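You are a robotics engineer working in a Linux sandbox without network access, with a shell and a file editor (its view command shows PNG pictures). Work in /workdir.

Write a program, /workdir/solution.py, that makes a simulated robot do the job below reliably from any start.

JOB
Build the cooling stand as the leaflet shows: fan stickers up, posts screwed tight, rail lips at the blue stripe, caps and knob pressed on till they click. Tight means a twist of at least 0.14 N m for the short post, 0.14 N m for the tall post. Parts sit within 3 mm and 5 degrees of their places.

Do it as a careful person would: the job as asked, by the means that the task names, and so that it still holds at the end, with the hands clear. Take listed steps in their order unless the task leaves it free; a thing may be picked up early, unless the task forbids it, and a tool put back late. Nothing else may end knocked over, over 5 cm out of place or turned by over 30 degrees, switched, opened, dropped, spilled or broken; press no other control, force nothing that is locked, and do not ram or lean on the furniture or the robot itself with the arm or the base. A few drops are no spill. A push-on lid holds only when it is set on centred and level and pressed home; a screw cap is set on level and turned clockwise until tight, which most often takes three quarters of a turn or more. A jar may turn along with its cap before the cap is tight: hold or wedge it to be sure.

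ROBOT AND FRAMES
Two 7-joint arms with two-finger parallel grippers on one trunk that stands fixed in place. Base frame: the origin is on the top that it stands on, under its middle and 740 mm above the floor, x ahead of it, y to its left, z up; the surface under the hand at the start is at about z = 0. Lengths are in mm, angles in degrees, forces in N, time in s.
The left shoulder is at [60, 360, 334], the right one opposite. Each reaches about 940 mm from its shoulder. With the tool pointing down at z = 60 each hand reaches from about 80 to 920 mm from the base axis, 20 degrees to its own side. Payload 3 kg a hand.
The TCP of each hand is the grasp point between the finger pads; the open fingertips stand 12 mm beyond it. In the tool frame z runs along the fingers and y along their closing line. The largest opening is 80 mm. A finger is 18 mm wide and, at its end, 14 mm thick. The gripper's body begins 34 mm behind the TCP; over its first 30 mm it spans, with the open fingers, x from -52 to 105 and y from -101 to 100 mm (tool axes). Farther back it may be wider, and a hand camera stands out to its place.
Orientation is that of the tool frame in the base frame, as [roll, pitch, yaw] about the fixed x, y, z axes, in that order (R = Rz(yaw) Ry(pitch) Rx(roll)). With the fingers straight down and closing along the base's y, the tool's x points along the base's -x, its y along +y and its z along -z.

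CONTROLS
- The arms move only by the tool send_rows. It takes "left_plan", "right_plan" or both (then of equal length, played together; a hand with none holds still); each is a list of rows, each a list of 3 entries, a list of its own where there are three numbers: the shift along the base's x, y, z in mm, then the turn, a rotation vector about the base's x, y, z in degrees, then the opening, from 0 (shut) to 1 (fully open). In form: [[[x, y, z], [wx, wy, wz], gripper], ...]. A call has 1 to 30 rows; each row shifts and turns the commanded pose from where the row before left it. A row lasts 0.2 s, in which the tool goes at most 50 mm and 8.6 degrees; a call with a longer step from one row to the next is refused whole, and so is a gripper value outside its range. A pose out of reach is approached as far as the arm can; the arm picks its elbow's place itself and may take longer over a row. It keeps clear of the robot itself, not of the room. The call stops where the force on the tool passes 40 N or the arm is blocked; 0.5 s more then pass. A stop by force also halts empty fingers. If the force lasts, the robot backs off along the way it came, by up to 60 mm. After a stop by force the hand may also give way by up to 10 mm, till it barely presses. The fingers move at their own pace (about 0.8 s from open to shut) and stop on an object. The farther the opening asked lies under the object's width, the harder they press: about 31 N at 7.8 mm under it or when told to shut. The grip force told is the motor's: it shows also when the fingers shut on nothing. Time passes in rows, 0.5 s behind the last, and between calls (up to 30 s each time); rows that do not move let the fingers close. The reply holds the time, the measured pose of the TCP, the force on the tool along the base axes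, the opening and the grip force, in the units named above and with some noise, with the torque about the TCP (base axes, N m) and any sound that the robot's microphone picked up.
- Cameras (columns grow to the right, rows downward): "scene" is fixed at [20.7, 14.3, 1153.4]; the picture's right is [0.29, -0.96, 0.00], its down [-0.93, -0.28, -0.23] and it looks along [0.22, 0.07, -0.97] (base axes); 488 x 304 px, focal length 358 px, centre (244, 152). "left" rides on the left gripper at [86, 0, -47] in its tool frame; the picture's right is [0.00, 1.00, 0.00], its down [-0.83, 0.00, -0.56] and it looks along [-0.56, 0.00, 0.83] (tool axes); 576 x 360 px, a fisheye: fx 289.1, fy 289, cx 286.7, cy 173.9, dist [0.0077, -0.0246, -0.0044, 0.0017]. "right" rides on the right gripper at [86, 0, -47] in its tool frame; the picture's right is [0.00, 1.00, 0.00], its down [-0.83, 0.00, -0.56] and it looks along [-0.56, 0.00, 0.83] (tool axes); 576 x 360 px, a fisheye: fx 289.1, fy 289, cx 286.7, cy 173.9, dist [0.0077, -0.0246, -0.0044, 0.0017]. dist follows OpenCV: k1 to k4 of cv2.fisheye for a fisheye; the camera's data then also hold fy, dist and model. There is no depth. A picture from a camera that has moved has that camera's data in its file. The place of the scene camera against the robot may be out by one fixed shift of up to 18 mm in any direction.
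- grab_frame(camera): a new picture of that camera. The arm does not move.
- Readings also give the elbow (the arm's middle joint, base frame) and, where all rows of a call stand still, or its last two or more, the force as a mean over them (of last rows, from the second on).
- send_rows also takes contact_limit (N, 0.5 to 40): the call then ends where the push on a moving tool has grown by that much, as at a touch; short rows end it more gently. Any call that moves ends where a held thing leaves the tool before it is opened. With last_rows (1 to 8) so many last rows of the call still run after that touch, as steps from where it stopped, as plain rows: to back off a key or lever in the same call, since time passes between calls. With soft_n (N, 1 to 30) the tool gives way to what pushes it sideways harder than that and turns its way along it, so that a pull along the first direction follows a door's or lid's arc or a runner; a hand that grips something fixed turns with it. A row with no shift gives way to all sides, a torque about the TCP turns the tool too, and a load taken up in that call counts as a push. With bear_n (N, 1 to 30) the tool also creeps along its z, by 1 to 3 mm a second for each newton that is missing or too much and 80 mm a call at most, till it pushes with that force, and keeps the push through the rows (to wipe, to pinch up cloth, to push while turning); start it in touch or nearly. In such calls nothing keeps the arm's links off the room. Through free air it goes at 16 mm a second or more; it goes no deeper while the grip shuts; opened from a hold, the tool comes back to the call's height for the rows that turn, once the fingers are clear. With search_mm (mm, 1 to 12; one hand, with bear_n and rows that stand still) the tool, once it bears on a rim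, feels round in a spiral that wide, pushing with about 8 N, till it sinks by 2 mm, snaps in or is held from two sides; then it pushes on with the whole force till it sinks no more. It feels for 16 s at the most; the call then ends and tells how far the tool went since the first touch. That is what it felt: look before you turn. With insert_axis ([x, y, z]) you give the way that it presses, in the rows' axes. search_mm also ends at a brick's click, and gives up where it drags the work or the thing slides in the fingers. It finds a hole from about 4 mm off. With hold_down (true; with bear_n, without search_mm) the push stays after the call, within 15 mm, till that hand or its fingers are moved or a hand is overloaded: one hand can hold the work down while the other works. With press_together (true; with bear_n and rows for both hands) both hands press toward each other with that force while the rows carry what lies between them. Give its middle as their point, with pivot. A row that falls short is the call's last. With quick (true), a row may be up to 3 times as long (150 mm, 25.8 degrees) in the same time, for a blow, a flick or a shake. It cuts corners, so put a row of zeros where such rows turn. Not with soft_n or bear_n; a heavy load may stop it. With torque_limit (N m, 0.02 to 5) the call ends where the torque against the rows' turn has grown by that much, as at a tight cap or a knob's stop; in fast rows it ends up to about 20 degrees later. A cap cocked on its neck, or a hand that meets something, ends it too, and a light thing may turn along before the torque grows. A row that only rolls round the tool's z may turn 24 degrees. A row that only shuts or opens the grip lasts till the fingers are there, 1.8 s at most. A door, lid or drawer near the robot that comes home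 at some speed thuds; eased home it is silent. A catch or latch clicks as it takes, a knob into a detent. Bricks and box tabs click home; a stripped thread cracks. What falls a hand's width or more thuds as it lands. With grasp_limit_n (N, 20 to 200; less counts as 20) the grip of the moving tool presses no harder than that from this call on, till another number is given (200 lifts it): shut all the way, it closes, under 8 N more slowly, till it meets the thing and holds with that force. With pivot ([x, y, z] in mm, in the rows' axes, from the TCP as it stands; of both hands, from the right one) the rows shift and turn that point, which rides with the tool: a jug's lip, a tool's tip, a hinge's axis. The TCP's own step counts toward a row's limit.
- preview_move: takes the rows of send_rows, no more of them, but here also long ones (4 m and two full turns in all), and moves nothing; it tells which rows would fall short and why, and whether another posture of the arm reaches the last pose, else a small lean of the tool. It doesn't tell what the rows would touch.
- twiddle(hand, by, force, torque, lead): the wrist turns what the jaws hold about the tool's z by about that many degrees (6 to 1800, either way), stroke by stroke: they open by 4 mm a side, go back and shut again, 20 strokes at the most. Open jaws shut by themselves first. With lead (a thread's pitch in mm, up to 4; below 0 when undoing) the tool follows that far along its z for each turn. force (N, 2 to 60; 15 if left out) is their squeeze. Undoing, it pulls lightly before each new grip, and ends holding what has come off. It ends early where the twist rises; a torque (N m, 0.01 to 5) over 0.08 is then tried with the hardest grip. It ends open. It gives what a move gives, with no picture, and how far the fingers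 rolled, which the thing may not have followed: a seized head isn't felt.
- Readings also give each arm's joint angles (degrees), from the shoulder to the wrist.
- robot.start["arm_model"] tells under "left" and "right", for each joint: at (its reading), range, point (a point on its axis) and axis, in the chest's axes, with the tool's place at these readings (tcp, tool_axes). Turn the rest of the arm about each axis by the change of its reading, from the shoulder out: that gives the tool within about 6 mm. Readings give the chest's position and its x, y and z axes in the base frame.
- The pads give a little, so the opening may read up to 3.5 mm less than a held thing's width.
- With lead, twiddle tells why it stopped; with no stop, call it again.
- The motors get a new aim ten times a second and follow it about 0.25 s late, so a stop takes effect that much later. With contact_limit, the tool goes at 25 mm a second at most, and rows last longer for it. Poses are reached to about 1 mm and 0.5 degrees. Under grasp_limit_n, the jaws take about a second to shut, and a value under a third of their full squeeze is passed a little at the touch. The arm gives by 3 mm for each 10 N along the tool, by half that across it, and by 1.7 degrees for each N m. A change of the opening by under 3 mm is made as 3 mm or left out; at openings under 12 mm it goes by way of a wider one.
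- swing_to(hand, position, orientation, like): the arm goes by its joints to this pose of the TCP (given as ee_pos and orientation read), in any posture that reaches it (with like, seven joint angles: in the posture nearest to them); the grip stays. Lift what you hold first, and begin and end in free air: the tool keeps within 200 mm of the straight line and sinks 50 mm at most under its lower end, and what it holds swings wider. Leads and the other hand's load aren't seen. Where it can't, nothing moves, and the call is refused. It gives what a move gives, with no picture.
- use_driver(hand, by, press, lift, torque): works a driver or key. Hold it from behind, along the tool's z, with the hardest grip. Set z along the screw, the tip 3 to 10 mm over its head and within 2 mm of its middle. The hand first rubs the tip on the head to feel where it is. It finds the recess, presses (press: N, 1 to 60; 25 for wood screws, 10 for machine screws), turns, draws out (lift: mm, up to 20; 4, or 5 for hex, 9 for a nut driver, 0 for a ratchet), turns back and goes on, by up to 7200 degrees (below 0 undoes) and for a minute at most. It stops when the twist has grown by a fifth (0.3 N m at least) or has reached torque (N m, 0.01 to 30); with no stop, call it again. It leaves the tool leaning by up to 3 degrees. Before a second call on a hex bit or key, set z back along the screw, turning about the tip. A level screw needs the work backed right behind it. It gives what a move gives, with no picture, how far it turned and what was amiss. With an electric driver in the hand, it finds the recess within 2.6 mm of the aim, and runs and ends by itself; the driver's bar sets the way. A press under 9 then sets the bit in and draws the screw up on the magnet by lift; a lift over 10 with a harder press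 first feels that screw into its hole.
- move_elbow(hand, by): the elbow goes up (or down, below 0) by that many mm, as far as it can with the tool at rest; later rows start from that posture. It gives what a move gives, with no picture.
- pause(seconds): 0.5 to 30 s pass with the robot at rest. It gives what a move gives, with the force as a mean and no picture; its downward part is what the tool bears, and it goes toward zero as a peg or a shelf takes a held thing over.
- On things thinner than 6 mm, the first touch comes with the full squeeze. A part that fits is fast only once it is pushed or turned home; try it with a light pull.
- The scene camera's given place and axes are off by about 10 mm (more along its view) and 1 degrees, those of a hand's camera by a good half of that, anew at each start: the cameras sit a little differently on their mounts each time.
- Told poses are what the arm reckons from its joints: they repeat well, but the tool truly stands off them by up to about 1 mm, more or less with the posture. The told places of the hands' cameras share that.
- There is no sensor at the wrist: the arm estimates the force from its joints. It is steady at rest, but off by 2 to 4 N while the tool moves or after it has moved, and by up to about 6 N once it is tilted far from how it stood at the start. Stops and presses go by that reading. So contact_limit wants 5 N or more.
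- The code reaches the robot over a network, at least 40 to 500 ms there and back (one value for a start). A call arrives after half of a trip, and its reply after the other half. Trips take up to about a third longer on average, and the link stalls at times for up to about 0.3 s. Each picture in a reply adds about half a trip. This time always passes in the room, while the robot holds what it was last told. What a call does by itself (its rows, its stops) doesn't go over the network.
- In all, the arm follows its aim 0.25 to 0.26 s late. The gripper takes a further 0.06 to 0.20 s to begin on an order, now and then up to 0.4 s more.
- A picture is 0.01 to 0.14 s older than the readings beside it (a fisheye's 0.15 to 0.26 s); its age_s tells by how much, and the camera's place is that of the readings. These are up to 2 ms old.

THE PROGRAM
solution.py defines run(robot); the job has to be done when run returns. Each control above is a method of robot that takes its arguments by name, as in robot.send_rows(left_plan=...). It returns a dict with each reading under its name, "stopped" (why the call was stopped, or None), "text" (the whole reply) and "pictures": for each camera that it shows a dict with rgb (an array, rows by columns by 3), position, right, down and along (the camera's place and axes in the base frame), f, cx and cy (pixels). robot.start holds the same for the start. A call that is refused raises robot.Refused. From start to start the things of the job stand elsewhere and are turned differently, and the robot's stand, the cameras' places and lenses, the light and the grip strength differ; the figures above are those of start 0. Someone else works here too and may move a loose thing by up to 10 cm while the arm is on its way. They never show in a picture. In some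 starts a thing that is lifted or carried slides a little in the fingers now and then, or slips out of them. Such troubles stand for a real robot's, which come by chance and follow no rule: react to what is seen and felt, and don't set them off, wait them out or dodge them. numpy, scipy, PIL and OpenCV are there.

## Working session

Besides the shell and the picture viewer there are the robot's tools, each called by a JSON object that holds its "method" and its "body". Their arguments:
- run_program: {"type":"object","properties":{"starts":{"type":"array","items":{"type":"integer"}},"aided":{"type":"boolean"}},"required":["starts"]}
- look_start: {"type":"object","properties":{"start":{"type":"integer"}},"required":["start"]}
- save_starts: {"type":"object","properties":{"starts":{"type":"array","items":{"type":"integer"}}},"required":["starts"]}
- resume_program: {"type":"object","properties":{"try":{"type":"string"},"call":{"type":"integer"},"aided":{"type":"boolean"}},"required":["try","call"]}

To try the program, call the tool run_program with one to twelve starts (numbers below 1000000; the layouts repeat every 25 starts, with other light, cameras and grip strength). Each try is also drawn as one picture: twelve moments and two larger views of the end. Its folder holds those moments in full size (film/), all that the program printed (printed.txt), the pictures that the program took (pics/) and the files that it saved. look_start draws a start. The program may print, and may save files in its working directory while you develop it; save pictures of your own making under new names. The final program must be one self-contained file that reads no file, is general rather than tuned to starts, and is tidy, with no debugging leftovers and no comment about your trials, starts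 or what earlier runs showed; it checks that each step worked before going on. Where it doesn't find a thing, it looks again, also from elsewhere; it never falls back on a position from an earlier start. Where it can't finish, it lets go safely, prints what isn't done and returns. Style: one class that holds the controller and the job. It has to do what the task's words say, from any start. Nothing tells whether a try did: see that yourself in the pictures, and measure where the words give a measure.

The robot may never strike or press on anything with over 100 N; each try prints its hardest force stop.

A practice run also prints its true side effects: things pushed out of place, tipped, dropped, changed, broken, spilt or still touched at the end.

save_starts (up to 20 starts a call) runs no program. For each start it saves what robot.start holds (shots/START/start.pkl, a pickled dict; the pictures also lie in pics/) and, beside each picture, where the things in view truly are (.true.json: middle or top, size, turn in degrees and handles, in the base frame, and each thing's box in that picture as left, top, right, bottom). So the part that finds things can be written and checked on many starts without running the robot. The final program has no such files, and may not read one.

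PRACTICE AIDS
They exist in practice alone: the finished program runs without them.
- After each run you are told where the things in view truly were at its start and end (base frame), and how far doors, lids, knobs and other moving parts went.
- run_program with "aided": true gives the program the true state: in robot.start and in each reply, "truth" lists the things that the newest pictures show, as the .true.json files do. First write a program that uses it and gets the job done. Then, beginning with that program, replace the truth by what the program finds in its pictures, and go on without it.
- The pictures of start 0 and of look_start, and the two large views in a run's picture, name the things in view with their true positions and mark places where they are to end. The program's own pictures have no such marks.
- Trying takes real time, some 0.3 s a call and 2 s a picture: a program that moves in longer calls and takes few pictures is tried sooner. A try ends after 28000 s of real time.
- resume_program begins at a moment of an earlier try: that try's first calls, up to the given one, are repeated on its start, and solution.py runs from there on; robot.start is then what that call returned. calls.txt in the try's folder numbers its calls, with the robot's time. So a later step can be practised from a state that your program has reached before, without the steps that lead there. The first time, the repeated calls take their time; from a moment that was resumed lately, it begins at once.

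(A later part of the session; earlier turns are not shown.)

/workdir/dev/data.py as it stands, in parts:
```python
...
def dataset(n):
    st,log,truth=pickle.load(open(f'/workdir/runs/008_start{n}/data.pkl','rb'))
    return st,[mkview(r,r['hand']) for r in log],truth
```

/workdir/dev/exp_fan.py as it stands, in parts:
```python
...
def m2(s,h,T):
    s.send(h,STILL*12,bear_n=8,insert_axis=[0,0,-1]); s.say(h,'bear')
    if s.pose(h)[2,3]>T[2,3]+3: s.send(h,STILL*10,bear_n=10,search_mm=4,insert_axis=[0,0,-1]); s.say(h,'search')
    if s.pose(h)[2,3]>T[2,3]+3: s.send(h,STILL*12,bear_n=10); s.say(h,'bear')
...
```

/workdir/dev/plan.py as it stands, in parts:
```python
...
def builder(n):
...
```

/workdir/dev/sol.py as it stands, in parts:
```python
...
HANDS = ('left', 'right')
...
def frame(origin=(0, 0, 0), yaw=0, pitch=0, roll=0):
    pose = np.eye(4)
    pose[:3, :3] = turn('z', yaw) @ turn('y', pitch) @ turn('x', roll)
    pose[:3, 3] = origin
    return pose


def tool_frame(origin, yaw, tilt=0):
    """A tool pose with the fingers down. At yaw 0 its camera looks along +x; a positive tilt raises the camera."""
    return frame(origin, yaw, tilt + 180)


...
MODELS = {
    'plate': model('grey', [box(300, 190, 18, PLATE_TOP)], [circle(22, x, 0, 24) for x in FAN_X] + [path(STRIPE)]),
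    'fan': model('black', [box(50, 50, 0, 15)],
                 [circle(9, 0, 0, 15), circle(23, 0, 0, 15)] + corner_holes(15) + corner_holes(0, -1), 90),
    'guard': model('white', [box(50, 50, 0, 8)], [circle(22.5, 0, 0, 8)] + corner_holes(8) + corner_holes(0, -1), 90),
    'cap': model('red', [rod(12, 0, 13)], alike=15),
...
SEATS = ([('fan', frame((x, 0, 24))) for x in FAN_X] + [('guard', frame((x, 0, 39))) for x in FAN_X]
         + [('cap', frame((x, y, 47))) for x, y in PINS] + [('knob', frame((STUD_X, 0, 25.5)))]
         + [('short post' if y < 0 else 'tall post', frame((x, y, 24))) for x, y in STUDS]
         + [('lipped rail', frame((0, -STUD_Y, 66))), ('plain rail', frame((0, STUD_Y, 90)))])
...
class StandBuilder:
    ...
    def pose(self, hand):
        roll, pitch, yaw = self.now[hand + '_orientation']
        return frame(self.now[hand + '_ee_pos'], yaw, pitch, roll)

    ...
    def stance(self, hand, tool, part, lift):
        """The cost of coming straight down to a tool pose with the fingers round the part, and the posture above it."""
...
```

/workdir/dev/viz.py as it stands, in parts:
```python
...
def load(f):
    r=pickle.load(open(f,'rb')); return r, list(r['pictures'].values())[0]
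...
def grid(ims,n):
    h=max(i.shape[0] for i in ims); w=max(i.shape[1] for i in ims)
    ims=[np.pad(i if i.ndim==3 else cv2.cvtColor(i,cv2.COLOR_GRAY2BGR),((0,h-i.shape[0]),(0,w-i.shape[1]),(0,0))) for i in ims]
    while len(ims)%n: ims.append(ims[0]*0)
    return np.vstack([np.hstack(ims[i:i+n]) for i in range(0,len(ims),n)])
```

```bash
cd /workdir; cat src/d_motion.py src/f_planning.py
```

```text
class Trouble(Exception):
    """A step could not be carried out."""


class StandBuilder:
    """Drives both arms, keeps track of where things are, and builds the stand."""

    def __init__(self, robot):
        self.robot = robot
        self.now = dict(robot.start)
        self.limits = np.array(robot.start['arm_model']['right']['range'])
        self.aim = {hand: self.pose(hand) for hand in HANDS}
        self.jaws = {hand: 1.0 for hand in HANDS}
        self.mount = {hand: np.eye(4) for hand in HANDS}
        self.held = {hand: None for hand in HANDS}
        self.plate = None
        self.leaflet = None
        self.wall = -570.0
        self.parts = []

    # ------------------------------------------------------------------------------------------ readings and rows

    def pose(self, hand):
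        roll, pitch, yaw = self.now[hand + '_orientation']
        return frame(self.now[hand + '_ee_pos'], yaw, pitch, roll)

    def joints(self, hand):
        return np.array(self.now[hand + '_joint angles'])

    def opening(self, hand):
        return self.now[hand + '_gripper_width']

    def send(self, hand, rows, **options):
        """Plays rows of (shift, spin) and keeps the commanded pose up to date."""
        plan = [[list(map(float, shift)), list(map(float, spin)), self.jaws[hand]] for shift, spin in rows]
        self.now = self.robot.send_rows(**{hand + '_plan': plan}, **options)
        for shift, spin in rows:
            self.aim[hand] = nudged(self.aim[hand], shift, spin)
        halted = bool(self.now['stopped']) or 'out of reach' in self.now['text']
        if halted or 'bear_n' in options:
            self.aim[hand] = self.pose(hand)
        return not halted

    def rows_to(self, hand, goal, step):
        shift, spin = difference(self.aim[hand], goal)
        count = int(max(1, np.ceil(norm(shift) / step), np.ceil(norm(spin) / 8)))
        return [(shift / count, spin / count)] * count

    def glide(self, hand, goal, step=25, **options):
        """Goes straight to a pose and comes to rest. Tells whether nothing stopped it."""
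        rows = self.rows_to(hand, goal, step) + STILL
        return all(self.send(hand, rows[i:i + 30], **options) for i in range(0, len(rows), 30))

    def grip(self, hand, width):
        self.jaws[hand] = float(np.clip(width / 80, 0, 1))
        self.send(hand, STILL)

    # ------------------------------------------------------------------------------------------ keeping clear

    def room(self):
        """The walls and the leaflet. Until the leaflet is found, the whole back of the table counts as taken."""
        walls = [box(3000, 200, 0, 2000, 0, self.wall - 100), box(200, 3000, 0, 2000, 890)]
        if self.leaflet is not None:
            return walls + placed(LEAFLET_BULK, self.leaflet)
        return walls + [solid for y in (-400, 0, 400) for solid in placed(LEAFLET_BULK, frame((470, y, 0), -90))]

    def things(self, without=()):
        """The plate and the parts that are not in a hand."""
        solids = [solid for part in self.parts if part.pose is not None and not any(part is other for other in without)
                  for solid in placed(part.model.solids, part.pose)]
        if self.plate is not None:
            solids += placed(MODELS['plate'].solids + PLATE_PARTS, self.plate)
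        return solids

    def arm_gap(self, hand, links, other_joints):
        """How far the arm's links stay from the room, from the robot and from the things on the table."""
        points = arm_points(links)
        far = ARM_LINKS >= 3
        heights = points[..., 2] - ARM_RADII
        gaps = [(distance(self.room() + CAMERA_STAND + ARM_BASE[OTHER[hand]], points) - ARM_RADII).min(-1),
                (distance(ARM_BASE[hand], points[:, far]) - ARM_RADII[far]).min(-1), heights.min(-1) - 30,
                sphere_gap(points, ARM_RADII, *arm_spheres(OTHER[hand], other_joints)) - 10]
        if heights.min() < 140:
            gaps.append((distance(self.things(), points[:, far]) - ARM_RADII[far]).min(-1))
        return np.minimum.reduce(gaps)

    def self_gap(self, links, shape):
        """How far the wrist, the hand and its load stay from the shoulder and the upper arm."""
        points = arm_points(links)
        outer = np.concatenate([points[:, -5:], on_link(links[-1], shape)], axis=1)
        inner = ARM_LINKS <= 1
        gaps = norm(outer[:, :, None] - points[:, None, inner], axis=-1) - ARM_RADII[inner]
        return (gaps.min(2) - np.r_[ARM_RADII[-5:], shape[:, 3]]).min(1)

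    def hand_gap(self, hand, points, radii, other_joints, without=()):
        """How far spheres on the hand stay from everything but the table."""
        fixed = self.room() + CAMERA_STAND + ARM_BASE['left'] + ARM_BASE['right']
        return np.minimum.reduce([(distance(self.things(without), points) - radii).min(-1),
                                  (distance(fixed, points) - radii).min(-1) - 4,
                                  (distance(BASE_COLUMNS, points) - np.where(radii > 4, radii + 28, 0)).min(-1),
                                  sphere_gap(points, radii, *arm_spheres(OTHER[hand], other_joints)) - 10])

    def strain(self, hand, joints):
        """What speaks against each posture: joints near their ends, an elbow swung out, a singular arm, little room."""
        links = arm_frames(hand, joints)
        gap = np.minimum(self.arm_gap(hand, links, parked(OTHER[hand], links[-1][0][0])),
                         self.self_gap(links, HAND_BODY[-7:]))
        spare = np.minimum(joints - self.limits[:, 0], self.limits[:, 1] - joints)
        jacobian = np.stack([np.c_[np.cross(axes[..., 2], links[-1][0] - origin) / 300, axes[..., 2]]
                             for origin, axes in links[:7]], axis=1)
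        weakest = np.linalg.svd(jacobian, compute_uv=False)[:, -1]
        cost = ((np.maximum(25 - spare, 0) / 12) ** 2).sum(1) + (0.15 / weakest) ** 2 + (joints[:, 2] / 70) ** 2 \
            + (joints[:, 4] / 130) ** 2 + (np.maximum(45 - gap, 0) / 25) ** 2
        return np.where(gap > 5, cost, np.inf)

    def reach(self, hand, poses):
        """The best posture in which to begin a straight run through the poses, and its cost."""
        first = track = cost = None
        for pose in poses:
            joints = postures(hand, pose, self.limits)
            if not len(joints):
                return np.inf, None
            strain = self.strain(hand, joints)
            if first is None:
                first, track, cost = joints, joints, strain
                continue
            jumps = cdist(track, joints)
            nearest = jumps.argmin(1)
            track, cost = joints[nearest], np.maximum(cost, strain[nearest]) + (jumps.min(1) / 50) ** 4
        cost = cost + np.abs(first - self.joints(hand)).max(1) / 400
        return (cost.min(), first[cost.argmin()]) if cost.min() < 25 else (np.inf, None)

    def way_gaps(self, hand, joints, other=None):
        """The least gap of arm, hand and load in each of the postures."""
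        shape = np.vstack([HAND_BODY, finger_points(self.opening(hand))[::3]])
        part = self.held[hand]
        if part is not None:
            edge = part.model.edges[:, 0]
            load = carry(part.grasp, edge[np.linspace(0, len(edge) - 1, 60).astype(int)])
            shape = np.vstack([shape, np.c_[load, np.full(len(load), 2)]])
        links = arm_frames(hand, joints)
        points, other = on_link(links[-1], shape), self.joints(OTHER[hand]) if other is None else other
        return np.minimum.reduce([self.arm_gap(hand, links, other) + 10, self.self_gap(links, shape) + 10,
                                  self.hand_gap(hand, points, shape[:, 3], other),
                                  (points[..., 2] - shape[:, 3]).min(1) - 10])

    def way_is_clear(self, hand, start, end):
        """Whether a swing of all joints from one posture to another keeps clear; near its ends it may be as tight."""
        joints = np.linspace(start, end, int(np.abs(end - start).max() / 4) + 3)
        gaps, share = self.way_gaps(hand, joints), np.linspace(0, 1, len(joints))
        wanted = np.minimum(22, np.minimum(gaps[0] + 60 * share, gaps[-1] + 60 * (1 - share)) - 6)
        return bool((gaps >= np.maximum(wanted, min(gaps[0], gaps[-1], 2) - 1)).all())

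    def stops(self, hand, start, goal):
        """Postures that a way may pass through: above its ends, drawn back over the base, and scattered between."""
        stops = []
        for end in (start, goal):
            pose = tool_pose(hand, end)
            outward = (pose[:3, 3] - SHOULDER * (MIRROR if hand == 'left' else 1)) * [1, 1, 0]
            for out, up in ((0, 70), (0, 180), (60, 60), (130, 130), (-110, 110)):
                above = postures(hand, nudged(pose, out * outward / norm(outward) + [0, 0, up]), self.limits)
                if len(above):
                    stops.append(above[norm(above - end, axis=1).argmin()])
        drawn = [np.r_[np.clip(mix[0] + mix[2], -20, 50), HOME[1:6], mix[6]] for mix in np.linspace(start, goal, 3)]
        drawn += [np.r_[end[0], np.clip(end[1], -60, -10), end[2], 125, end[4], 80, end[6]] for end in (start, goal)]
        stops += drawn + [(stop + end) / 2 for stop in drawn for end in (start, goal)]
        yield stops
        chance = np.random.default_rng(0)
        scattered = np.array(stops)[chance.integers(len(stops), size=80)] + chance.normal(0, 20, (80, 7))
        yield stops + list(np.clip(scattered, self.limits[:, 0] + 6, self.limits[:, 1] - 6))

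    def route(self, hand, goal):
        """Postures that lead to the goal by clear swings, or None."""
        start = self.joints(hand)
        if self.way_is_clear(hand, start, goal):
            return [goal]
        wanted = np.clip(self.way_gaps(hand, np.array([start, goal])).min(), 12, 25)
        for stops in self.stops(hand, start, goal):
            stops = [start, goal] + list(np.array(stops)[self.way_gaps(hand, np.array(stops)) >= wanted])
            queue, done = [(0.0, 0.0, [0])], set()
            while queue:
                _, length, way = heapq.heappop(queue)
                if way[-1] in done or (len(way) > 1 and not self.way_is_clear(hand, stops[way[-2]], stops[way[-1]])):
                    continue
                if way[-1] == 1:
                    return [stops[i] for i in way[1:]]
                done.add(way[-1])
                for i in set(range(len(stops))) - done:
                    longer = length + 15 + norm(stops[i] - stops[way[-1]])
                    heapq.heappush(queue, (longer + 1.5 * norm(stops[i] - goal) + 15 * (i != 1), longer, way + [i]))
        return None

    def swing(self, hand, goal, splits=3):
        """Swings to a posture, in halves where the tool would stray far from the straight line."""
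        start = self.joints(hand)
        tcp = arm_frames(hand, np.linspace(start, goal, 13))[-1][0]
        stray = norm(tcp - np.linspace(tcp[0], tcp[-1], 13), axis=1).max()
        if not splits or (stray < 130 and tcp[:, 2].min() > min(tcp[0, 2], tcp[-1, 2]) - 30):
            pose = tool_pose(hand, goal)
            angles = Rotation.from_matrix(pose[:3, :3]).as_euler('xyz', degrees=True)
            try:
                self.now = self.robot.swing_to(hand=hand, position=pose[:3, 3].tolist(), orientation=angles.tolist(),
                                               like=goal.tolist())
            except self.robot.Refused as refusal:
                if not splits:
                    raise Trouble(f'the {hand} arm would not swing: {refusal}')
            else:
                self.aim[hand] = self.pose(hand) if self.now['stopped'] else pose
                if self.now['stopped']:
                    raise Trouble(f"the {hand} arm was stopped on its way: {self.now['stopped']}")
                return
        self.swing(hand, (start + goal) / 2, splits - 1)
        self.swing(hand, goal, splits - 1)

    def follow(self, hand, goal):
        way = self.route(hand, goal)
        if way is None:
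            raise Trouble(f'the {hand} arm finds no clear way')
        for stop in way:
            self.swing(hand, stop)

    def travel(self, hand, goal):
        """Takes the other arm out of the way, then swings to a posture."""
        other, spot = OTHER[hand], tool_pose(hand, goal)[:3, 3]
        rest = parked(other, spot)
        if np.abs(self.joints(other) - rest).max() > 8:
            if self.route(other, rest) is None:
                self.follow(hand, parked(hand, np.array([400, 0])))
            self.follow(other, rest)
        self.follow(hand, goal)

    def visit(self, hand, poses):
        """Travels to the easiest of the poses. Tells whether one could be reached."""
        options = [self.reach(hand, [pose]) for pose in poses]
        for _, joints in sorted((option for option in options if option[1] is not None), key=lambda o: o[0]):
            rest = parked(OTHER[hand], tool_pose(hand, joints)[:3, 3])
            if self.way_gaps(hand, joints[None], rest)[0] > 15:
                try:
                    self.travel(hand, joints)
                    return True
                except Trouble:
                    continue
        return False

    # ------------------------------------------------------------------------------------------ choosing grips

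    def stance(self, hand, tool, part, lift):
        """The cost of coming straight down to a tool pose with the fingers round the part, and the posture above it."""
        key = (hand, lift, np.round(tool, 1).__add__(0).tobytes())
        if key not in self.stances:
            shape = np.vstack([HAND_BODY, finger_points(part.model.size[1] + 2 * FINGER_ROOM)])
            points = np.array([carry(raised(tool, height), shape[:, :3]) for height in (0, 15, 35, lift)])
            gap = self.hand_gap(hand, points, shape[:, 3], parked(OTHER[hand], tool[:3, 3]), [part]).min()
            self.stances[key] = np.inf, None
            if gap > 0.5 and (points[0, :, 2] - shape[:, 3]).min() > 0:
                cost, joints = self.reach(hand, [raised(tool, lift), tool])
                self.stances[key] = cost + (max(8 - gap, 0) / 3) ** 2, joints
        return self.stances[key]

    def best_move(self, part, grips, ends, lift, hands=HANDS):
        """The easiest way to take the part by one of the grips (tool poses in its frame) to one of the end poses."""
        best = Record(cost=np.inf)
        for hand, grip in itertools.product(hands, grips):
            cost, joints = self.stance(hand, part.pose @ grip, part, HOVER)
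            if cost < best.cost:
                more, end = min(((self.stance(hand, end @ grip, part, lift)[0], end) for end in ends),
                                key=lambda option: option[0])
                if cost + more < best.cost:
                    best = Record(cost=cost + more, hand=hand, grip=grip, joints=joints, end=end)
        return best
```

```bash
cd /workdir; cat dev/exp_common.py dev/exp_fan.py dev/mk.sh dev/data.py dev/plan.py dev/show.py dev/exp_collect.py
```

```text
import pickle
np.set_printoptions(suppress=True,precision=2,linewidth=190)
def mkview(r,hand):
    p=r['pictures'][hand]; told=np.eye(4); told[:3,:3]=np.array([p['right'],p['down'],p['along']]).T; told[:3,3]=p['position']
    ro,pi,ya=r[hand+'_orientation']; tool=frame(r[hand+'_ee_pos'],ya,pi,ro)
    return Record(hand=hand,rgb=p['rgb'].astype(np.float32),told=told,tool=tool,focal=np.array([p['f'],p['fy']]),centre=np.array([p['cx'],p['cy']]),dist=list(p['dist']),
       blockers=placed(finger_solids(r[hand+'_gripper_width']),tool))
NAMES={'small fan':'fan','fan guard':'guard','pin cap':'cap','speed knob':'knob'}
class Logger:
    def __init__(s,robot): s.robot=robot; s.start=robot.start; s.Refused=robot.Refused; s.f=open('calls.log','w'); s.n=0
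    def __getattr__(s,name):
        def call(**k):
            s.n+=1; d={a:(b if not a.endswith('plan') else (len(b),np.sum([x[0] for x in b],0).round(1).tolist(),np.sum([x[1] for x in b],0).round(1).tolist(),round(b[-1][2],2))) for a,b in k.items()}
            d={a:np.round(b,1).tolist() if isinstance(b,list) else b for a,b in d.items()}
            s.f.write(f'{s.n} {name} {d}\n'); s.f.flush()
            try: r=getattr(s.robot,name)(**k)
            except s.Refused as e: s.f.write(f'     REFUSED {e}\n'); raise
            h=k.get('hand') or ('left' if 'left_plan' in k else 'right')
            if h+'_ee_pos' in r:
                extra=[l for l in r['text'].split('\n') if not l.startswith(('left_','right_','chest','t:','left joints','right joints'))]
                s.f.write(f"     t{r['t']} {r[h+'_ee_pos']} {r[h+'_orientation']} F{r[h+'_contact_force']} T{r[h+'_torque']} w{r[h+'_gripper_width']} g{r[h+'_grip_force']} q{np.round(r[h+'_joint angles']).astype(int).tolist()} {' | '.join(extra)}\n"); s.f.flush()
            return r
        return call
class X(StandBuilder):
    def __init__(s,robot): super().__init__(Logger(robot)); s.stances={}
    def setup(s,n):
        cal=pickle.load(open('/workdir/dev/cal.pkl','rb')); truth=pickle.load(open(f'/workdir/runs/008_start{n}/data.pkl','rb'))[2]
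        s.plate=cal[n,'left'][0]; s.mount={h:cal[n,h][1] for h in HANDS}; s.log=[]
        for t in truth:
            k=NAMES.get(t['name'],t['name'])
            if k=='leaflet': s.leaflet=frame(t['centre'][:2]+[0],t['yaw'])@frame((0,-96,0))
            elif k in MODELS:
                P=frame(t['centre'][:2]+[t['foot_top_z'][0]+.3],t['yaw'])
                if t['tilt']==90: P=frame(t['centre'][:2]+[12.8],t['yaw'],90)@frame((0,0,-t['size'][2]/2))
                s.parts.append(Record(kind=k,model=MODELS[k],pose=P,grasp=None))
    def say(s,h,tag):
        n=s.now; extra=[l for l in n['text'].split('\n') if not l.startswith(('left_','right_','chest','t:','left joints','right joints'))]
        print(f"{tag}: t{n['t']:.0f} p",carry(inv(s.plate),s.pose(h)[:3,3]),'F',n[h+'_contact_force'],'T',n[h+'_torque'],'w',n[h+'_gripper_width'],n[h+'_grip_force'],' | '.join(extra))
    def look(s,h,tag=''):
        s.send(h,STILL); r={**s.now,**s.robot.grab_frame(camera=h)}; r['tag']=tag; r['hand']=h; r['grasp']=s.held[h] and s.held[h].grasp; s.log.append(r); v=mkview(r,h); v.truth=r.get('truth'); return v
    def settle(s,h,goal):
        for k in range(3):
            d,w=difference(s.pose(h),goal)
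            if norm(d)<.15 and norm(w)<.15: break
            if not s.glide(h,nudged(s.aim[h],d,w)): raise Trouble('settle')
    def best(s,h,tools,up=70):
        o=[(s.reach(h,[raised(T,up),T]),T) for T in tools]; (c,q),T=min(o,key=lambda o:o[0][0]); print('cost',[round(x[0][0],1) for x in o]); return q,T
    def pick(s,h,part,tools,width):
        q,T=s.best(h,tools); s.grip(h,width); s.travel(h,q); s.look(h,'hover '+part.kind)
        s.glide(h,raised(T,15)); s.glide(h,T,step=8); s.settle(h,T); s.look(h,'at '+part.kind); s.grip(h,0); s.say(h,'closed')
        part.grasp=inv(s.pose(h))@part.pose; part.pose=None; s.held[h]=part; s.look(h,'held '+part.kind)
        s.glide(h,raised(T,70)); s.say(h,'lifted')
    def measure(s,h,spread=(2,1,1,1,1,1)):
        part=s.held[h]; v=s.look(h,'over '+part.kind); cam=v.told@s.mount[h]
        f=fit_edges([v],part.model,lambda x,v:(cam,v.tool@altered(part.grasp,x)),spread,(6,4,3,2,2)); part.grasp=altered(part.grasp,f.x)
        v.blockers=v.blockers+placed(part.model.solids,v.tool@part.grasp)+[so for p in s.parts if p.pose is not None for so in placed(p.model.solids,p.pose)]
        g=fit_edges([v],MODELS['plate'],lambda x,v:(cam,altered(s.plate,x)),[2,2,.3,.1,.1,1],(6,4,3,2,2))
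        print('  hand',f.x,f.doubt,round(f.share,2),f.count,' plate',g.x,round(g.share,2),g.count)
        return altered(s.plate,g.x)
    def dump(s): pickle.dump(s.log,open('log.pkl','wb'))
FINGER_ROOM=5; HOVER=60
def grips(m,tilts):
    return [frame(yaw=a)@tool_frame(np.add(m.hold,(0,0,2.5 if t else 0)),0,t) for a in (m.turns if len(m.turns)>1 else (0,180)) for t in tilts]
def put(s,kind,S,top,off,mode):
    m=MODELS[kind]; s.stances={}; up=top-S[2,3]+3
    for tilts in ((0,),(15,-15,30,-30)):
        opts=[(s.best_move(p,grips(m,tilts),[s.plate@S@frame(yaw=a) for a in m.turns],up+30),p) for p in s.parts if p.kind==kind and not hasattr(p,'done') and p.pose[2,2]>.9]
        mv,part=min(opts,key=lambda o:o[0].cost)
        if mv.cost<np.inf: break
    h=mv.hand; print('=====',kind,h,round(mv.cost,1),tilts); T=part.pose@mv.grip; w=m.size[1]+10
    s.grip(h,w); s.travel(h,mv.joints); v=s.look(h,'hover '+kind); cam=v.told@s.mount[h]
    f=fit_edges([v],m,lambda x,v:(cam,altered(part.pose,x)),[2,2,0,0,0,0 if m.round else 2],(6,4,3,2,2)); print('  part',f.x,round(f.share,2),f.count); part.pose=altered(part.pose,f.x); T=part.pose@mv.grip
    s.glide(h,raised(T,20)); s.glide(h,T,step=4,contact_limit=10); s.settle(h,T); s.look(h,'at '+kind); s.grip(h,0); s.say(h,'closed')
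    part.grasp=inv(s.pose(h))@part.pose; part.pose=None; s.held[h]=part; s.look(h,'held '+kind)
    s.glide(h,raised(T,HOVER)); s.stances={}
    T=mv.end@mv.grip; s.travel(h,s.stance(h,T,part,up+30)[1]); S=inv(s.plate)@mv.end
    s.measure(h); s.glide(h,raised(T,up)); plate=s.measure(h)
    T=nudged(plate@S@inv(part.grasp),off); s.settle(h,raised(T,up)); s.say(h,'above')
    mode(s,h,T)
    print('left to go',s.pose(h)[2,3]-T[2,3]); s.look(h,'down'); s.grip(h,w); s.say(h,'open'); part.pose=s.plate@S; part.done=1; s.held[h]=None
    s.glide(h,raised(s.aim[h],60)); s.look(h,'done')
def m1(s,h,T):
    s.glide(h,raised(T,-1),step=3,contact_limit=8); s.say(h,'down')
    if s.pose(h)[2,3]>T[2,3]+2: m2(s,h,T)
def m2(s,h,T):
    s.send(h,STILL*12,bear_n=8,insert_axis=[0,0,-1]); s.say(h,'bear')
    if s.pose(h)[2,3]>T[2,3]+3: s.send(h,STILL*10,bear_n=10,search_mm=4,insert_axis=[0,0,-1]); s.say(h,'search')
    if s.pose(h)[2,3]>T[2,3]+3: s.send(h,STILL*12,bear_n=10); s.say(h,'bear')
def m3(s,h,T):
    for z in (5,3,1,-1,-3,-5,-7): s.glide(h,raised(T,z),step=2); s.say(h,f'step {z}')
    s.glide(h,T,step=3)
def m4(s,h,T):
    s.send(h,STILL*10,bear_n=25,search_mm=4); s.say(h,'search')
def m5(s,h,T):
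    s.send(h,STILL*10,bear_n=25); s.say(h,'bear')
def run(robot):
    s=X(robot); s.setup(22); s.wall=-600
    try:
        for (kind,S) in SEATS[:6]:
            p=[p for p in s.parts if p.kind==kind and not hasattr(p,'done')][0]; p.done=1; p.pose=s.plate@S
        plan=[(0,m1),(.8,m1),(1.8,m2),(0,m2),(.8,m1),(1.8,m1),(0,m3),(.7,m3),(1.5,m4),(0,m4),(0,m5),(.7,m5),(0,m3)]
        for (kind,S),(off,mode) in list(zip(SEATS,plan))[6:]: put(s,kind,S,SHAFT_TOP if kind=='knob' else PIN_TOP,(off*.7,off*.7,0),mode)
    finally: s.dump()
#!/bin/bash
cd /workdir; cat src/*.py "$@" > solution.py; cat src/*.py > dev/sol.py; python3 -m py_compile solution.py
import sys,time; sys.path.insert(0,'/workdir/dev')
import numpy as np, pickle, cv2
from sol import *
from viz import grid
np.set_printoptions(suppress=True,precision=2,linewidth=190)
def mkview(r,hand):
    p=r['pictures'][hand]; told=np.eye(4); told[:3,:3]=np.array([p['right'],p['down'],p['along']]).T; told[:3,3]=p['position']
    ro,pi,ya=r[hand+'_orientation']; tool=frame(r[hand+'_ee_pos'],ya,pi,ro)
    return Record(hand=hand,rgb=p['rgb'].astype(np.float32),told=told,tool=tool,focal=np.array([p['f'],p['fy']]),centre=np.array([p['cx'],p['cy']]),dist=list(p['dist']),
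       blockers=placed(finger_solids(r[hand+'_gripper_width']),tool),tag=r.get('tag'),r=r)
def dataset(n):
    st,log,truth=pickle.load(open(f'/workdir/runs/008_start{n}/data.pkl','rb'))
    return st,[mkview(r,r['hand']) for r in log],truth
from fake import *
NAMES={'small fan':'fan','fan guard':'guard','pin cap':'cap','speed knob':'knob'}
L=pickle.load(open('/workdir/dev/layouts.pkl','rb'))
def builder(n):
    b=StandBuilder(Fake(pickle.load(open(f'/workdir/shots/{n}/start.pkl','rb')))); b.stances={}; b.wall=-600
    for t in L[n]:
        k=NAMES.get(t['name'],t['name'])
        if k=='leaflet': b.leaflet=frame(t['centre'][:2]+[0],t['yaw'])@frame((0,-96,0))
        elif k=='cooler plate': b.plate=frame(t['centre'][:2]+[0],t['yaw'])
        elif k in MODELS:
            P=frame(t['centre'][:2]+[t['foot_top_z'][0]+.3],t['yaw'])
            if t['tilt']==90: P=frame(t['centre'][:2]+[12.8],t['yaw'],90)@frame((0,0,-t['size'][2]/2))
            b.parts.append(Record(kind=k,model=MODELS[k],pose=P,grasp=None))
    if b.leaflet is None: b.leaflet=frame((510,60,0),-90)
    return b
from data import *
# usage: show.py run tagfilter cols [scale] [i0 i1]
log=pickle.load(open(f'/workdir/runs/{sys.argv[1]}/log.pkl','rb')); ims=[]
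for i,r in enumerate(log):
    if any(r['tag'].startswith(t) for t in sys.argv[2].split(',')):
        im=(255*(r['pictures'][r['hand']]['rgb'][::-1,::-1,::-1]/255)**.75).astype(np.uint8).copy()
        if len(sys.argv)>4 and float(sys.argv[4])>1: im=cv2.resize(im[:230,150:430],None,fx=float(sys.argv[4]),fy=float(sys.argv[4]),interpolation=cv2.INTER_CUBIC)
        cv2.putText(im,f"{i} {r['tag']}",(5,im.shape[0]-8),0,.5,(0,255,255),1); ims.append(im)
if len(sys.argv)>6: ims=ims[int(sys.argv[5]):int(sys.argv[6])]
cv2.imwrite('/workdir/m.png',grid(ims,int(sys.argv[3])))

import pickle
CAMERA = np.array([86, 0, -47.])
def look_pose(target, yaw, tilt, dist):
    P = tool_frame((0,0,0), yaw, tilt)
    P[:3,3] = np.array(target) - P[:3,:3] @ (CAMERA + dist*np.array([-.5624,0,.8269]))
    return P
def run(robot):
    b = StandBuilder(robot); log=[]; truth={}
    def shot(h, tag):
        b.send(h, STILL)
        r = robot.grab_frame(camera=h); r={**b.now, **r}; r['tag']=tag; r['hand']=h; log.append(r)
        for t in r.get('truth',[]): truth[t['name'],tuple(t['centre'])]=t
    for t in robot.start['truth']: truth[t['name'],tuple(t['centre'])]=t
    for h in HANDS:
        P=b.pose(h); b.glide(h, nudged(P,(0,0,max(0,340-P[2,3]))))
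    try:
      for h in HANDS: b.park(h)
      for h,spots in (('left',[(220,540),(450,500),(450,150),(220,100)]),('right',[(220,-430),(450,-430),(450,-80),(220,-80)])):
        for x,y in spots:
            if b.visit(h,[look_pose((x,y,0),0,34,420)]): shot(h,'survey')
            else: print('no',h,x,y)
        pl=[t for t in truth.values() if t['name']=='cooler plate'][0]
        b.plate=frame(pl['centre'][:2]+[0],pl['yaw']); c=np.array(pl['centre'][:2]+[24.]); s=1 if h=='right' else -1
        for yaw,tilt,d in ((0,0,230),(60,25,260),(120,0,230),(180,0,230),(-60,0,230)):
            if b.visit(h,[look_pose(c,s*(yaw+k),tilt,d) for k in (0,-20,20)]): shot(h,'cal'); print(h,yaw,b.joints(h))
            else: print('no',h,yaw)
        b.park(h)
    finally:
        pickle.dump((robot.start,log,list(truth.values())),open('data.pkl','wb'))
```

```bash
cd /workdir; cat dev/viz.py dev/fake.py dev/t7.py; ls runs; ls shots | head -30; ls shots/3 shots/3/pics; nproc; free -g; python3 -c "import cv2,scipy,numpy;print(cv2.__version__,scipy.__version__,numpy.__version__)"; python3 --version
```

```text
import numpy as np, cv2, pickle
def proj(p, X):
    X=np.asarray(X,float)-np.asarray(p['position'])
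    x=X@p['right']; y=X@p['down']; z=X@p['along']
    if 'dist' in p:
        r=np.hypot(x,y)+1e-9; t=np.arctan2(r,z); k=p['dist']; t2=t*t
        d=t*(1+t2*(k[0]+t2*(k[1]+t2*(k[2]+t2*k[3]))))
        return np.stack([p['cx']+p['f']*d*x/r, p['cy']+p['fy']*d*y/r],-1)
    return np.stack([p['cx']+p['f']*x/z,p['cy']+p['f']*y/z],-1)
def plane(p,o,u,v,w,h,s):
    a,b=np.meshgrid((np.arange(int(w*s))+.5)/s-w/2,(np.arange(int(h*s))+.5)/s-h/2)
    X=np.array(o)+a[...,None]*np.array(u)+b[...,None]*np.array(v)
    m=proj(p,X).astype(np.float32)
    return cv2.remap(p['rgb'][:,:,::-1],m[...,0],m[...,1],cv2.INTER_CUBIC)
def load(f):
    r=pickle.load(open(f,'rb')); return r, list(r['pictures'].values())[0]
def wb(im,q=97):
    im=im.astype(float); return np.clip(im/np.percentile(im.reshape(-1,3),q,axis=0)*235,0,255).astype(np.uint8)
def grid(ims,n):
    h=max(i.shape[0] for i in ims); w=max(i.shape[1] for i in ims)
    ims=[np.pad(i if i.ndim==3 else cv2.cvtColor(i,cv2.COLOR_GRAY2BGR),((0,h-i.shape[0]),(0,w-i.shape[1]),(0,0))) for i in ims]
    while len(ims)%n: ims.append(ims[0]*0)
    return np.vstack([np.hstack(ims[i:i+n]) for i in range(0,len(ims),n)])
import sys,time; sys.path.insert(0,'/workdir/dev')
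import numpy as np, pickle
from sol import *
np.set_printoptions(suppress=True,precision=2,linewidth=170)
class Fake:
    class Refused(Exception): pass
    def __init__(s,start): s.start=start; s.st=dict(start); s.n=0; s.lim=np.array(start['arm_model']['right']['range'])
    def setq(s,h,q):
        P=tool_pose(h,q); s.st=dict(s.st); s.st[h+'_joint angles']=list(q); s.st[h+'_ee_pos']=P[:3,3].tolist(); s.st[h+'_orientation']=Rotation.from_matrix(P[:3,:3]).as_euler('xyz',degrees=True).tolist()
    def swing_to(s,hand,position,orientation,like): s.setq(hand,np.array(like)); s.n+=1; return s.st
    def send_rows(s,**k):
        for h in HANDS:
            if h+'_plan' in k:
                q=np.array(s.st[h+'_joint angles']); P=tool_pose(h,q)
                for d,w,g in k[h+'_plan']:
                    P=nudged(P,d,w)
                    if np.any(d) or np.any(w):
                        Q=postures(h,P,s.lim+[-3,3],1.); q=Q[norm(Q-q,axis=1).argmin()]
                s.setq(h,q); s.st[h+'_gripper_width']=g*80
        return s.st
    def grab_frame(s,camera): return {}
from plan import *
import sol
sol.FINGER_ROOM=5; sol.HOVER=70
P={'left':[[-35,-45,0,130,0,85,0],[0,-65,0,115,0,90,0],[-95,-10,0,110,0,80,0]],'right':[[-5,-50,0,130,0,90,0],[10,-65,0,115,0,90,0],[50,-45,0,80,0,90,0]]}
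for h in HANDS: print([tool_pose(h,np.array(q))[:3,3] for q in P[h]])
for n in range(25):
    b=builder(n); b.parts=[]
    for k,S in SEATS:
        m=MODELS[k]; part=Record(model=m,pose=b.plate@S); 
        G=[frame(yaw=a)@tool_frame(m.hold,0) for a in (m.turns if m.round else (0,180))]
        line=[];best=99
        for i in range(3):
            for h in HANDS: sol.PARKED[h]=np.array(P[h][i],float)
            b.stances={}
            for h in HANDS:
                c=np.array([b.stance(h,b.plate@S@g,part,30)[0] for g in G]); line.append(f'{h[0]}{i} {c.min():4.1f} ({(c<12).sum():2d})')
                if (c<8).sum()>=(6 if 'post' in k else 1) : best=min(best,c.min())
            if i==0 and best<7: break
        else: print(n,k,part.pose[:2,3].round(),' '.join(line))
        b.parts.append(part)
003_start6
004_start0
005_start0
006_start0
007_start0
008_start1
008_start11
008_start13
008_start14
008_start16
008_start22
008_start23
008_start4
009_start22
010_start22
011_start22
012_start22
013_start22
014_start22
015_start22
0
1
10
11
12
13
14
15
16
17
18
19
2
20
21
22
23
24
3
4
5
6
7
8
9
shots/3:
pics
start.pkl

shots/3/pics:
000_left.json
000_left.png
000_left.true.json
000_right.json
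000_right.png
000_right.true.json
000_scene.json
000_scene.png
000_scene.true.json
2
               total        used        free      shared  buff/cache   available
Mem:               3           0           3           0           0           3
Swap:              0           0           0
4.12.0 1.16.1 2.3.5
Python 3.13.15
```

View /workdir/start0/pics/000_scene.png

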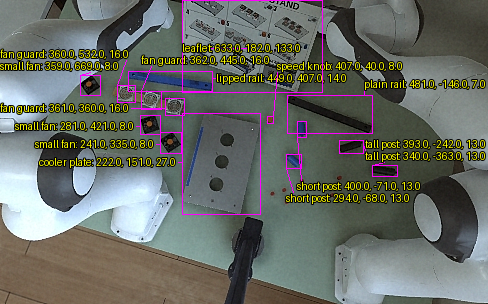

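```bash
cd /workdir/dev; ./mk.sh; cat > v1.py <<'E'
from data import *
ims=[]
for n in range(25):
    st=pickle.load(open(f'/workdir/shots/{n}/start.pkl','rb'))
    im=st['pictures']['scene']['rgb'][:,:,::-1].copy(); im=cv2.resize(im,None,fx=.72,fy=.72,interpolation=cv2.INTER_AREA); cv2.putText(im,str(n),(5,20),0,.6,(0,255,255),2); ims.append(im)
cv2.imwrite('/workdir/m.png',grid(ims,5))
ims=[]
for n in (1,4,11,13,14,16,22,23):
    st,V,T=dataset(n)
    S=[v for v in V if v.tag=='survey']
    for i in (0,5): ims.append(S[i].rgb[::-1,::-1,::-1].astype(np.uint8))
cv2.imwrite('/workdir/m2.png',cv2.resize(grid(ims,4),None,fx=.8,fy=.8,interpolation=cv2.INTER_AREA))
E
python3 v1.py
```

```text
(no output)
```

View /workdir/m.png

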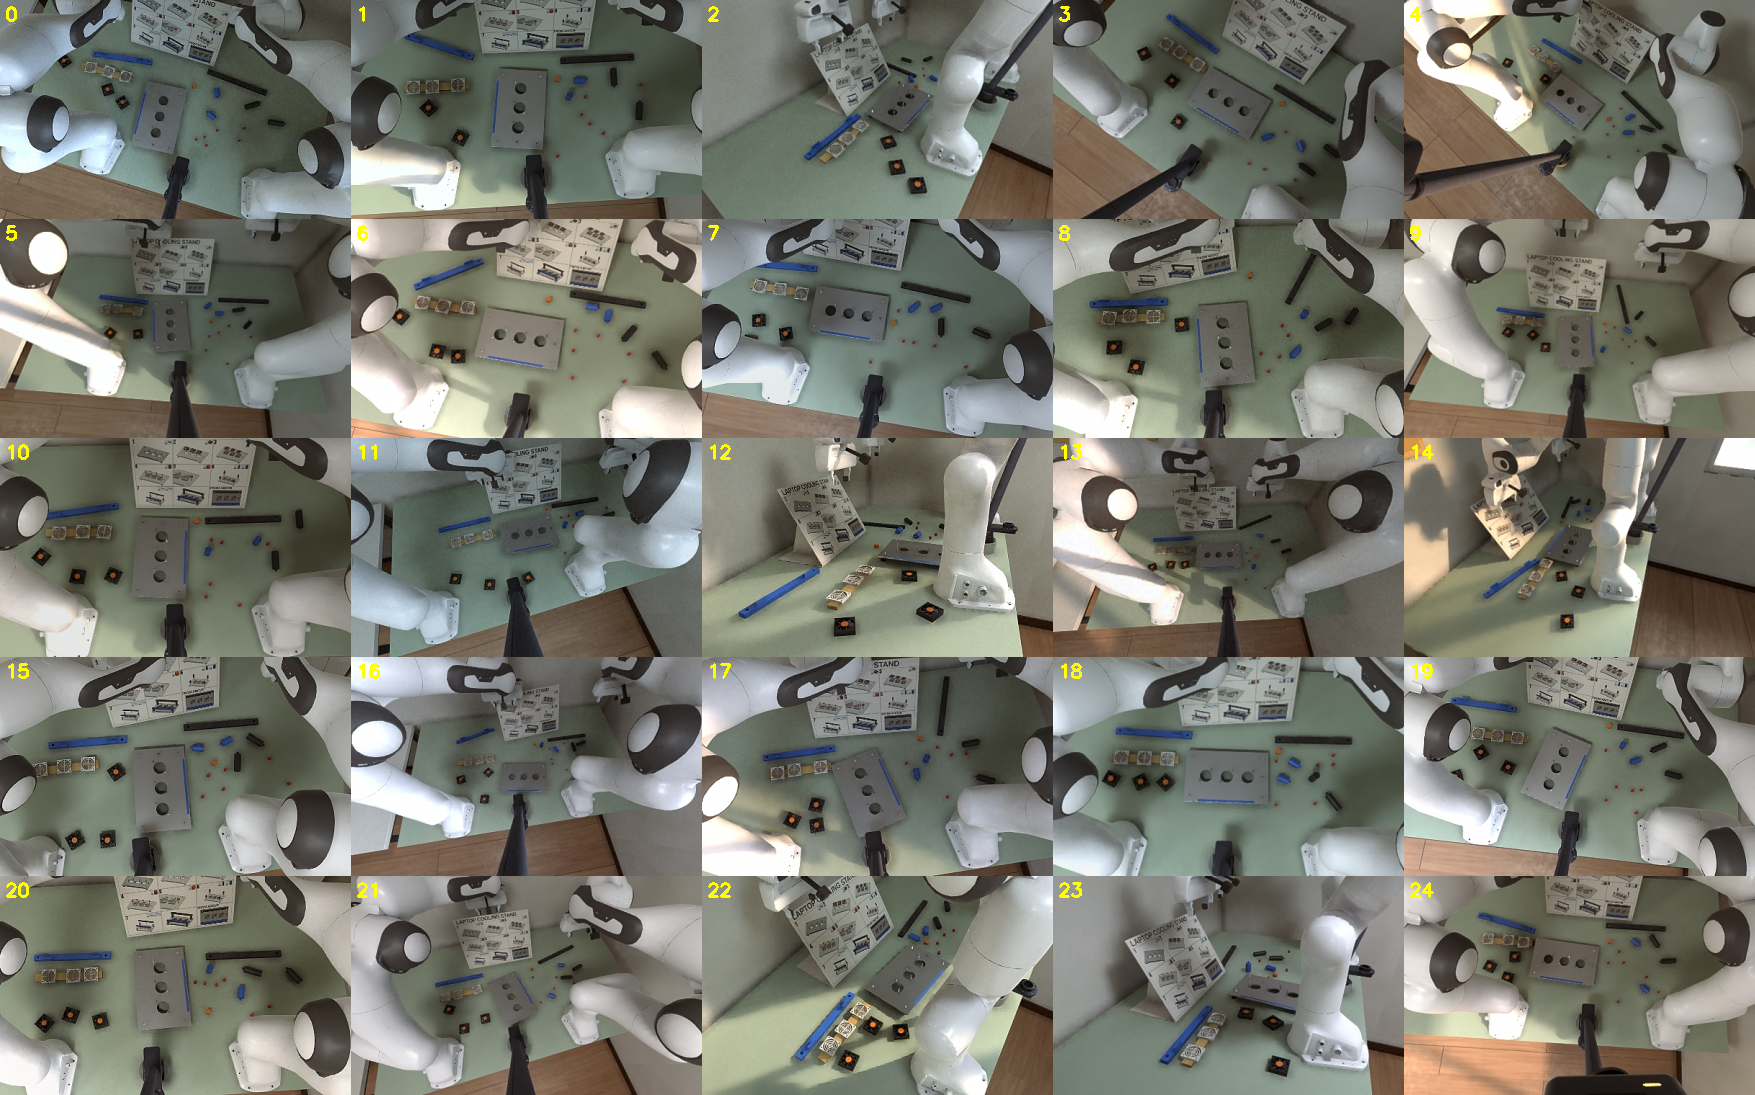

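View /workdir/m2.png

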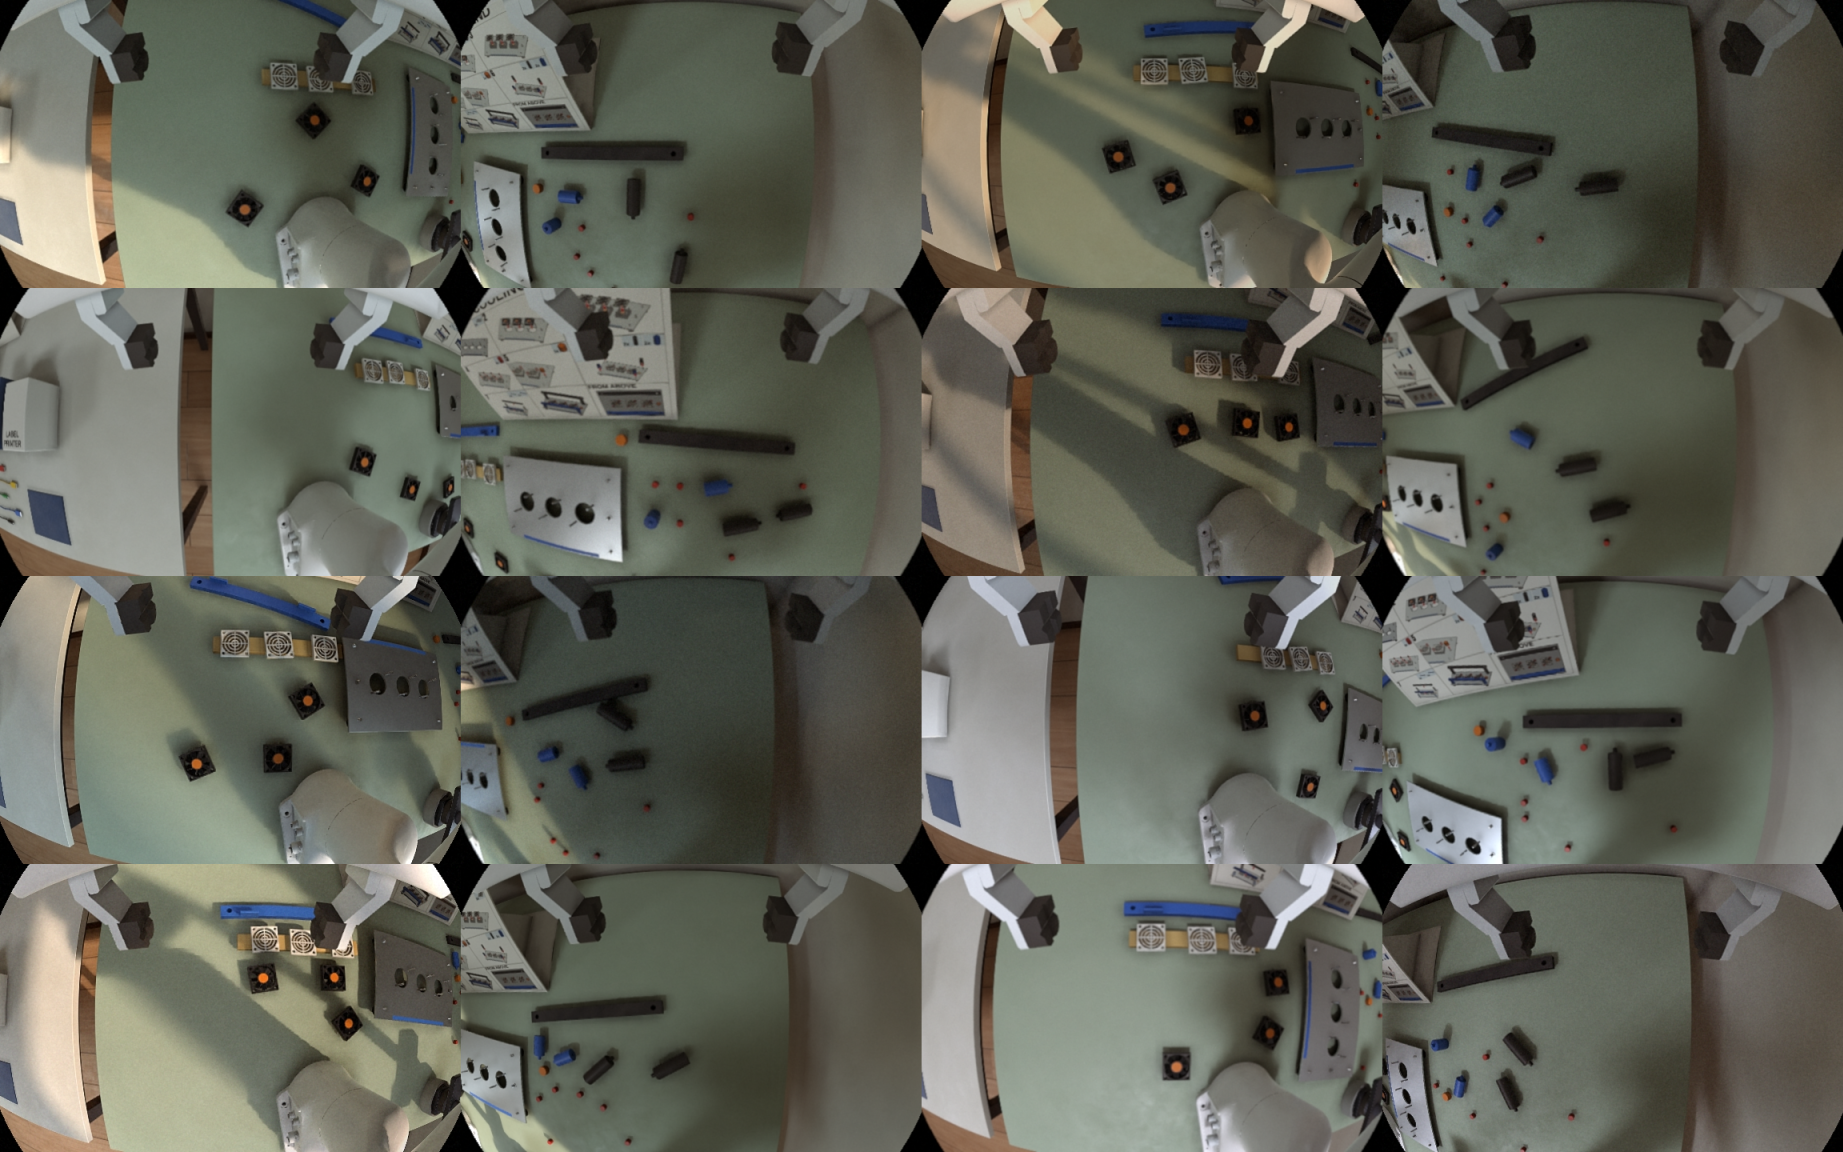

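```bash
cd /workdir/dev; cat > t15.py <<'E'
from plan import *
import sol
sol.FINGER_ROOM=5; sol.HOVER=60
t0=time.time();cnt=0
for n in range(25):
    b=builder(n); b.parts=[]
    for k,S in SEATS:
        m=MODELS[k]; part=Record(model=m,pose=b.plate@S); 
        G=[frame(yaw=a)@tool_frame(m.hold,0) for a in (m.turns if len(m.turns)>2 else (0,180))]
        if 'rail' in k: G+=[frame(yaw=a)@tool_frame((63,0,14),0) for a in (0,180)]
        line=[];best=0
        b.stances={}
        for h in HANDS:
            c=np.array([b.stance(h,b.plate@S@g,part,30)[0] for g in G]); cnt+=len(G); line.append(f'{h[0]} {c.min():4.1f} '+''.join('#' if x<8 else '+' if x<25 else '.' for x in c))
            best=max(best,(c<8).sum())
        if best<(10 if 'post' in k else 1): print(n,k,part.pose[:2,3].round(),' '.join(line))
        b.parts.append(part)
print((time.time()-t0)/cnt)
E
python3 t15.py
```

```text
0 short post [ 89. 214.] l  inf ........................ r  inf ........................
2 short post [228. 378.] l  inf ........................ r  inf ........................
4 short post [183. 282.] l  inf ........................ r  inf ........................
7 short post [228. 278.] l 17.8 .+.....+.....+++++++.... r  0.4 .#.....#.....#######....
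8 knob [121. -46.] l  inf ........................ r  inf ........................
8 short post [117.  26.] l  5.0 ...#.......#...#........ r  4.4 ...#.......#...#........
10 short post [126. -17.] l  3.6 .++......######......#.. r  4.3 .+#......+#####......+..
11 short post [ 229. -270.] l  0.5 .....#.....#.....####### r 12.5 .....+.....+.....+++++++
12 short post [ 80. 227.] l  inf ........................ r  inf ........................
14 tall post [225. 307.] l  inf ........................ r  1.4 ..######................
15 tall post [113.  -6.] l  2.5 ..##.....+######.....+#. r  2.7 ..##.....+######.....+#.
17 tall post [95. 36.] l  3.9 ..##.......#####........ r  2.0 ..##.......#####........
19 short post [104.  57.] l  7.1 .#....+......#....+..... r  3.4 .#....#......#....#.....
19 tall post [146. 194.] l 13.0 +.....+++++++.....+..... r  0.3 #.....#######.....#.....
23 short post [104. 212.] l  inf ........................ r  inf ........................
24 short post [214. 254.] l 16.7 .+.....+.....+++++++.... r  0.3 .#.....#.....#######....
0.0057897812772441555
```

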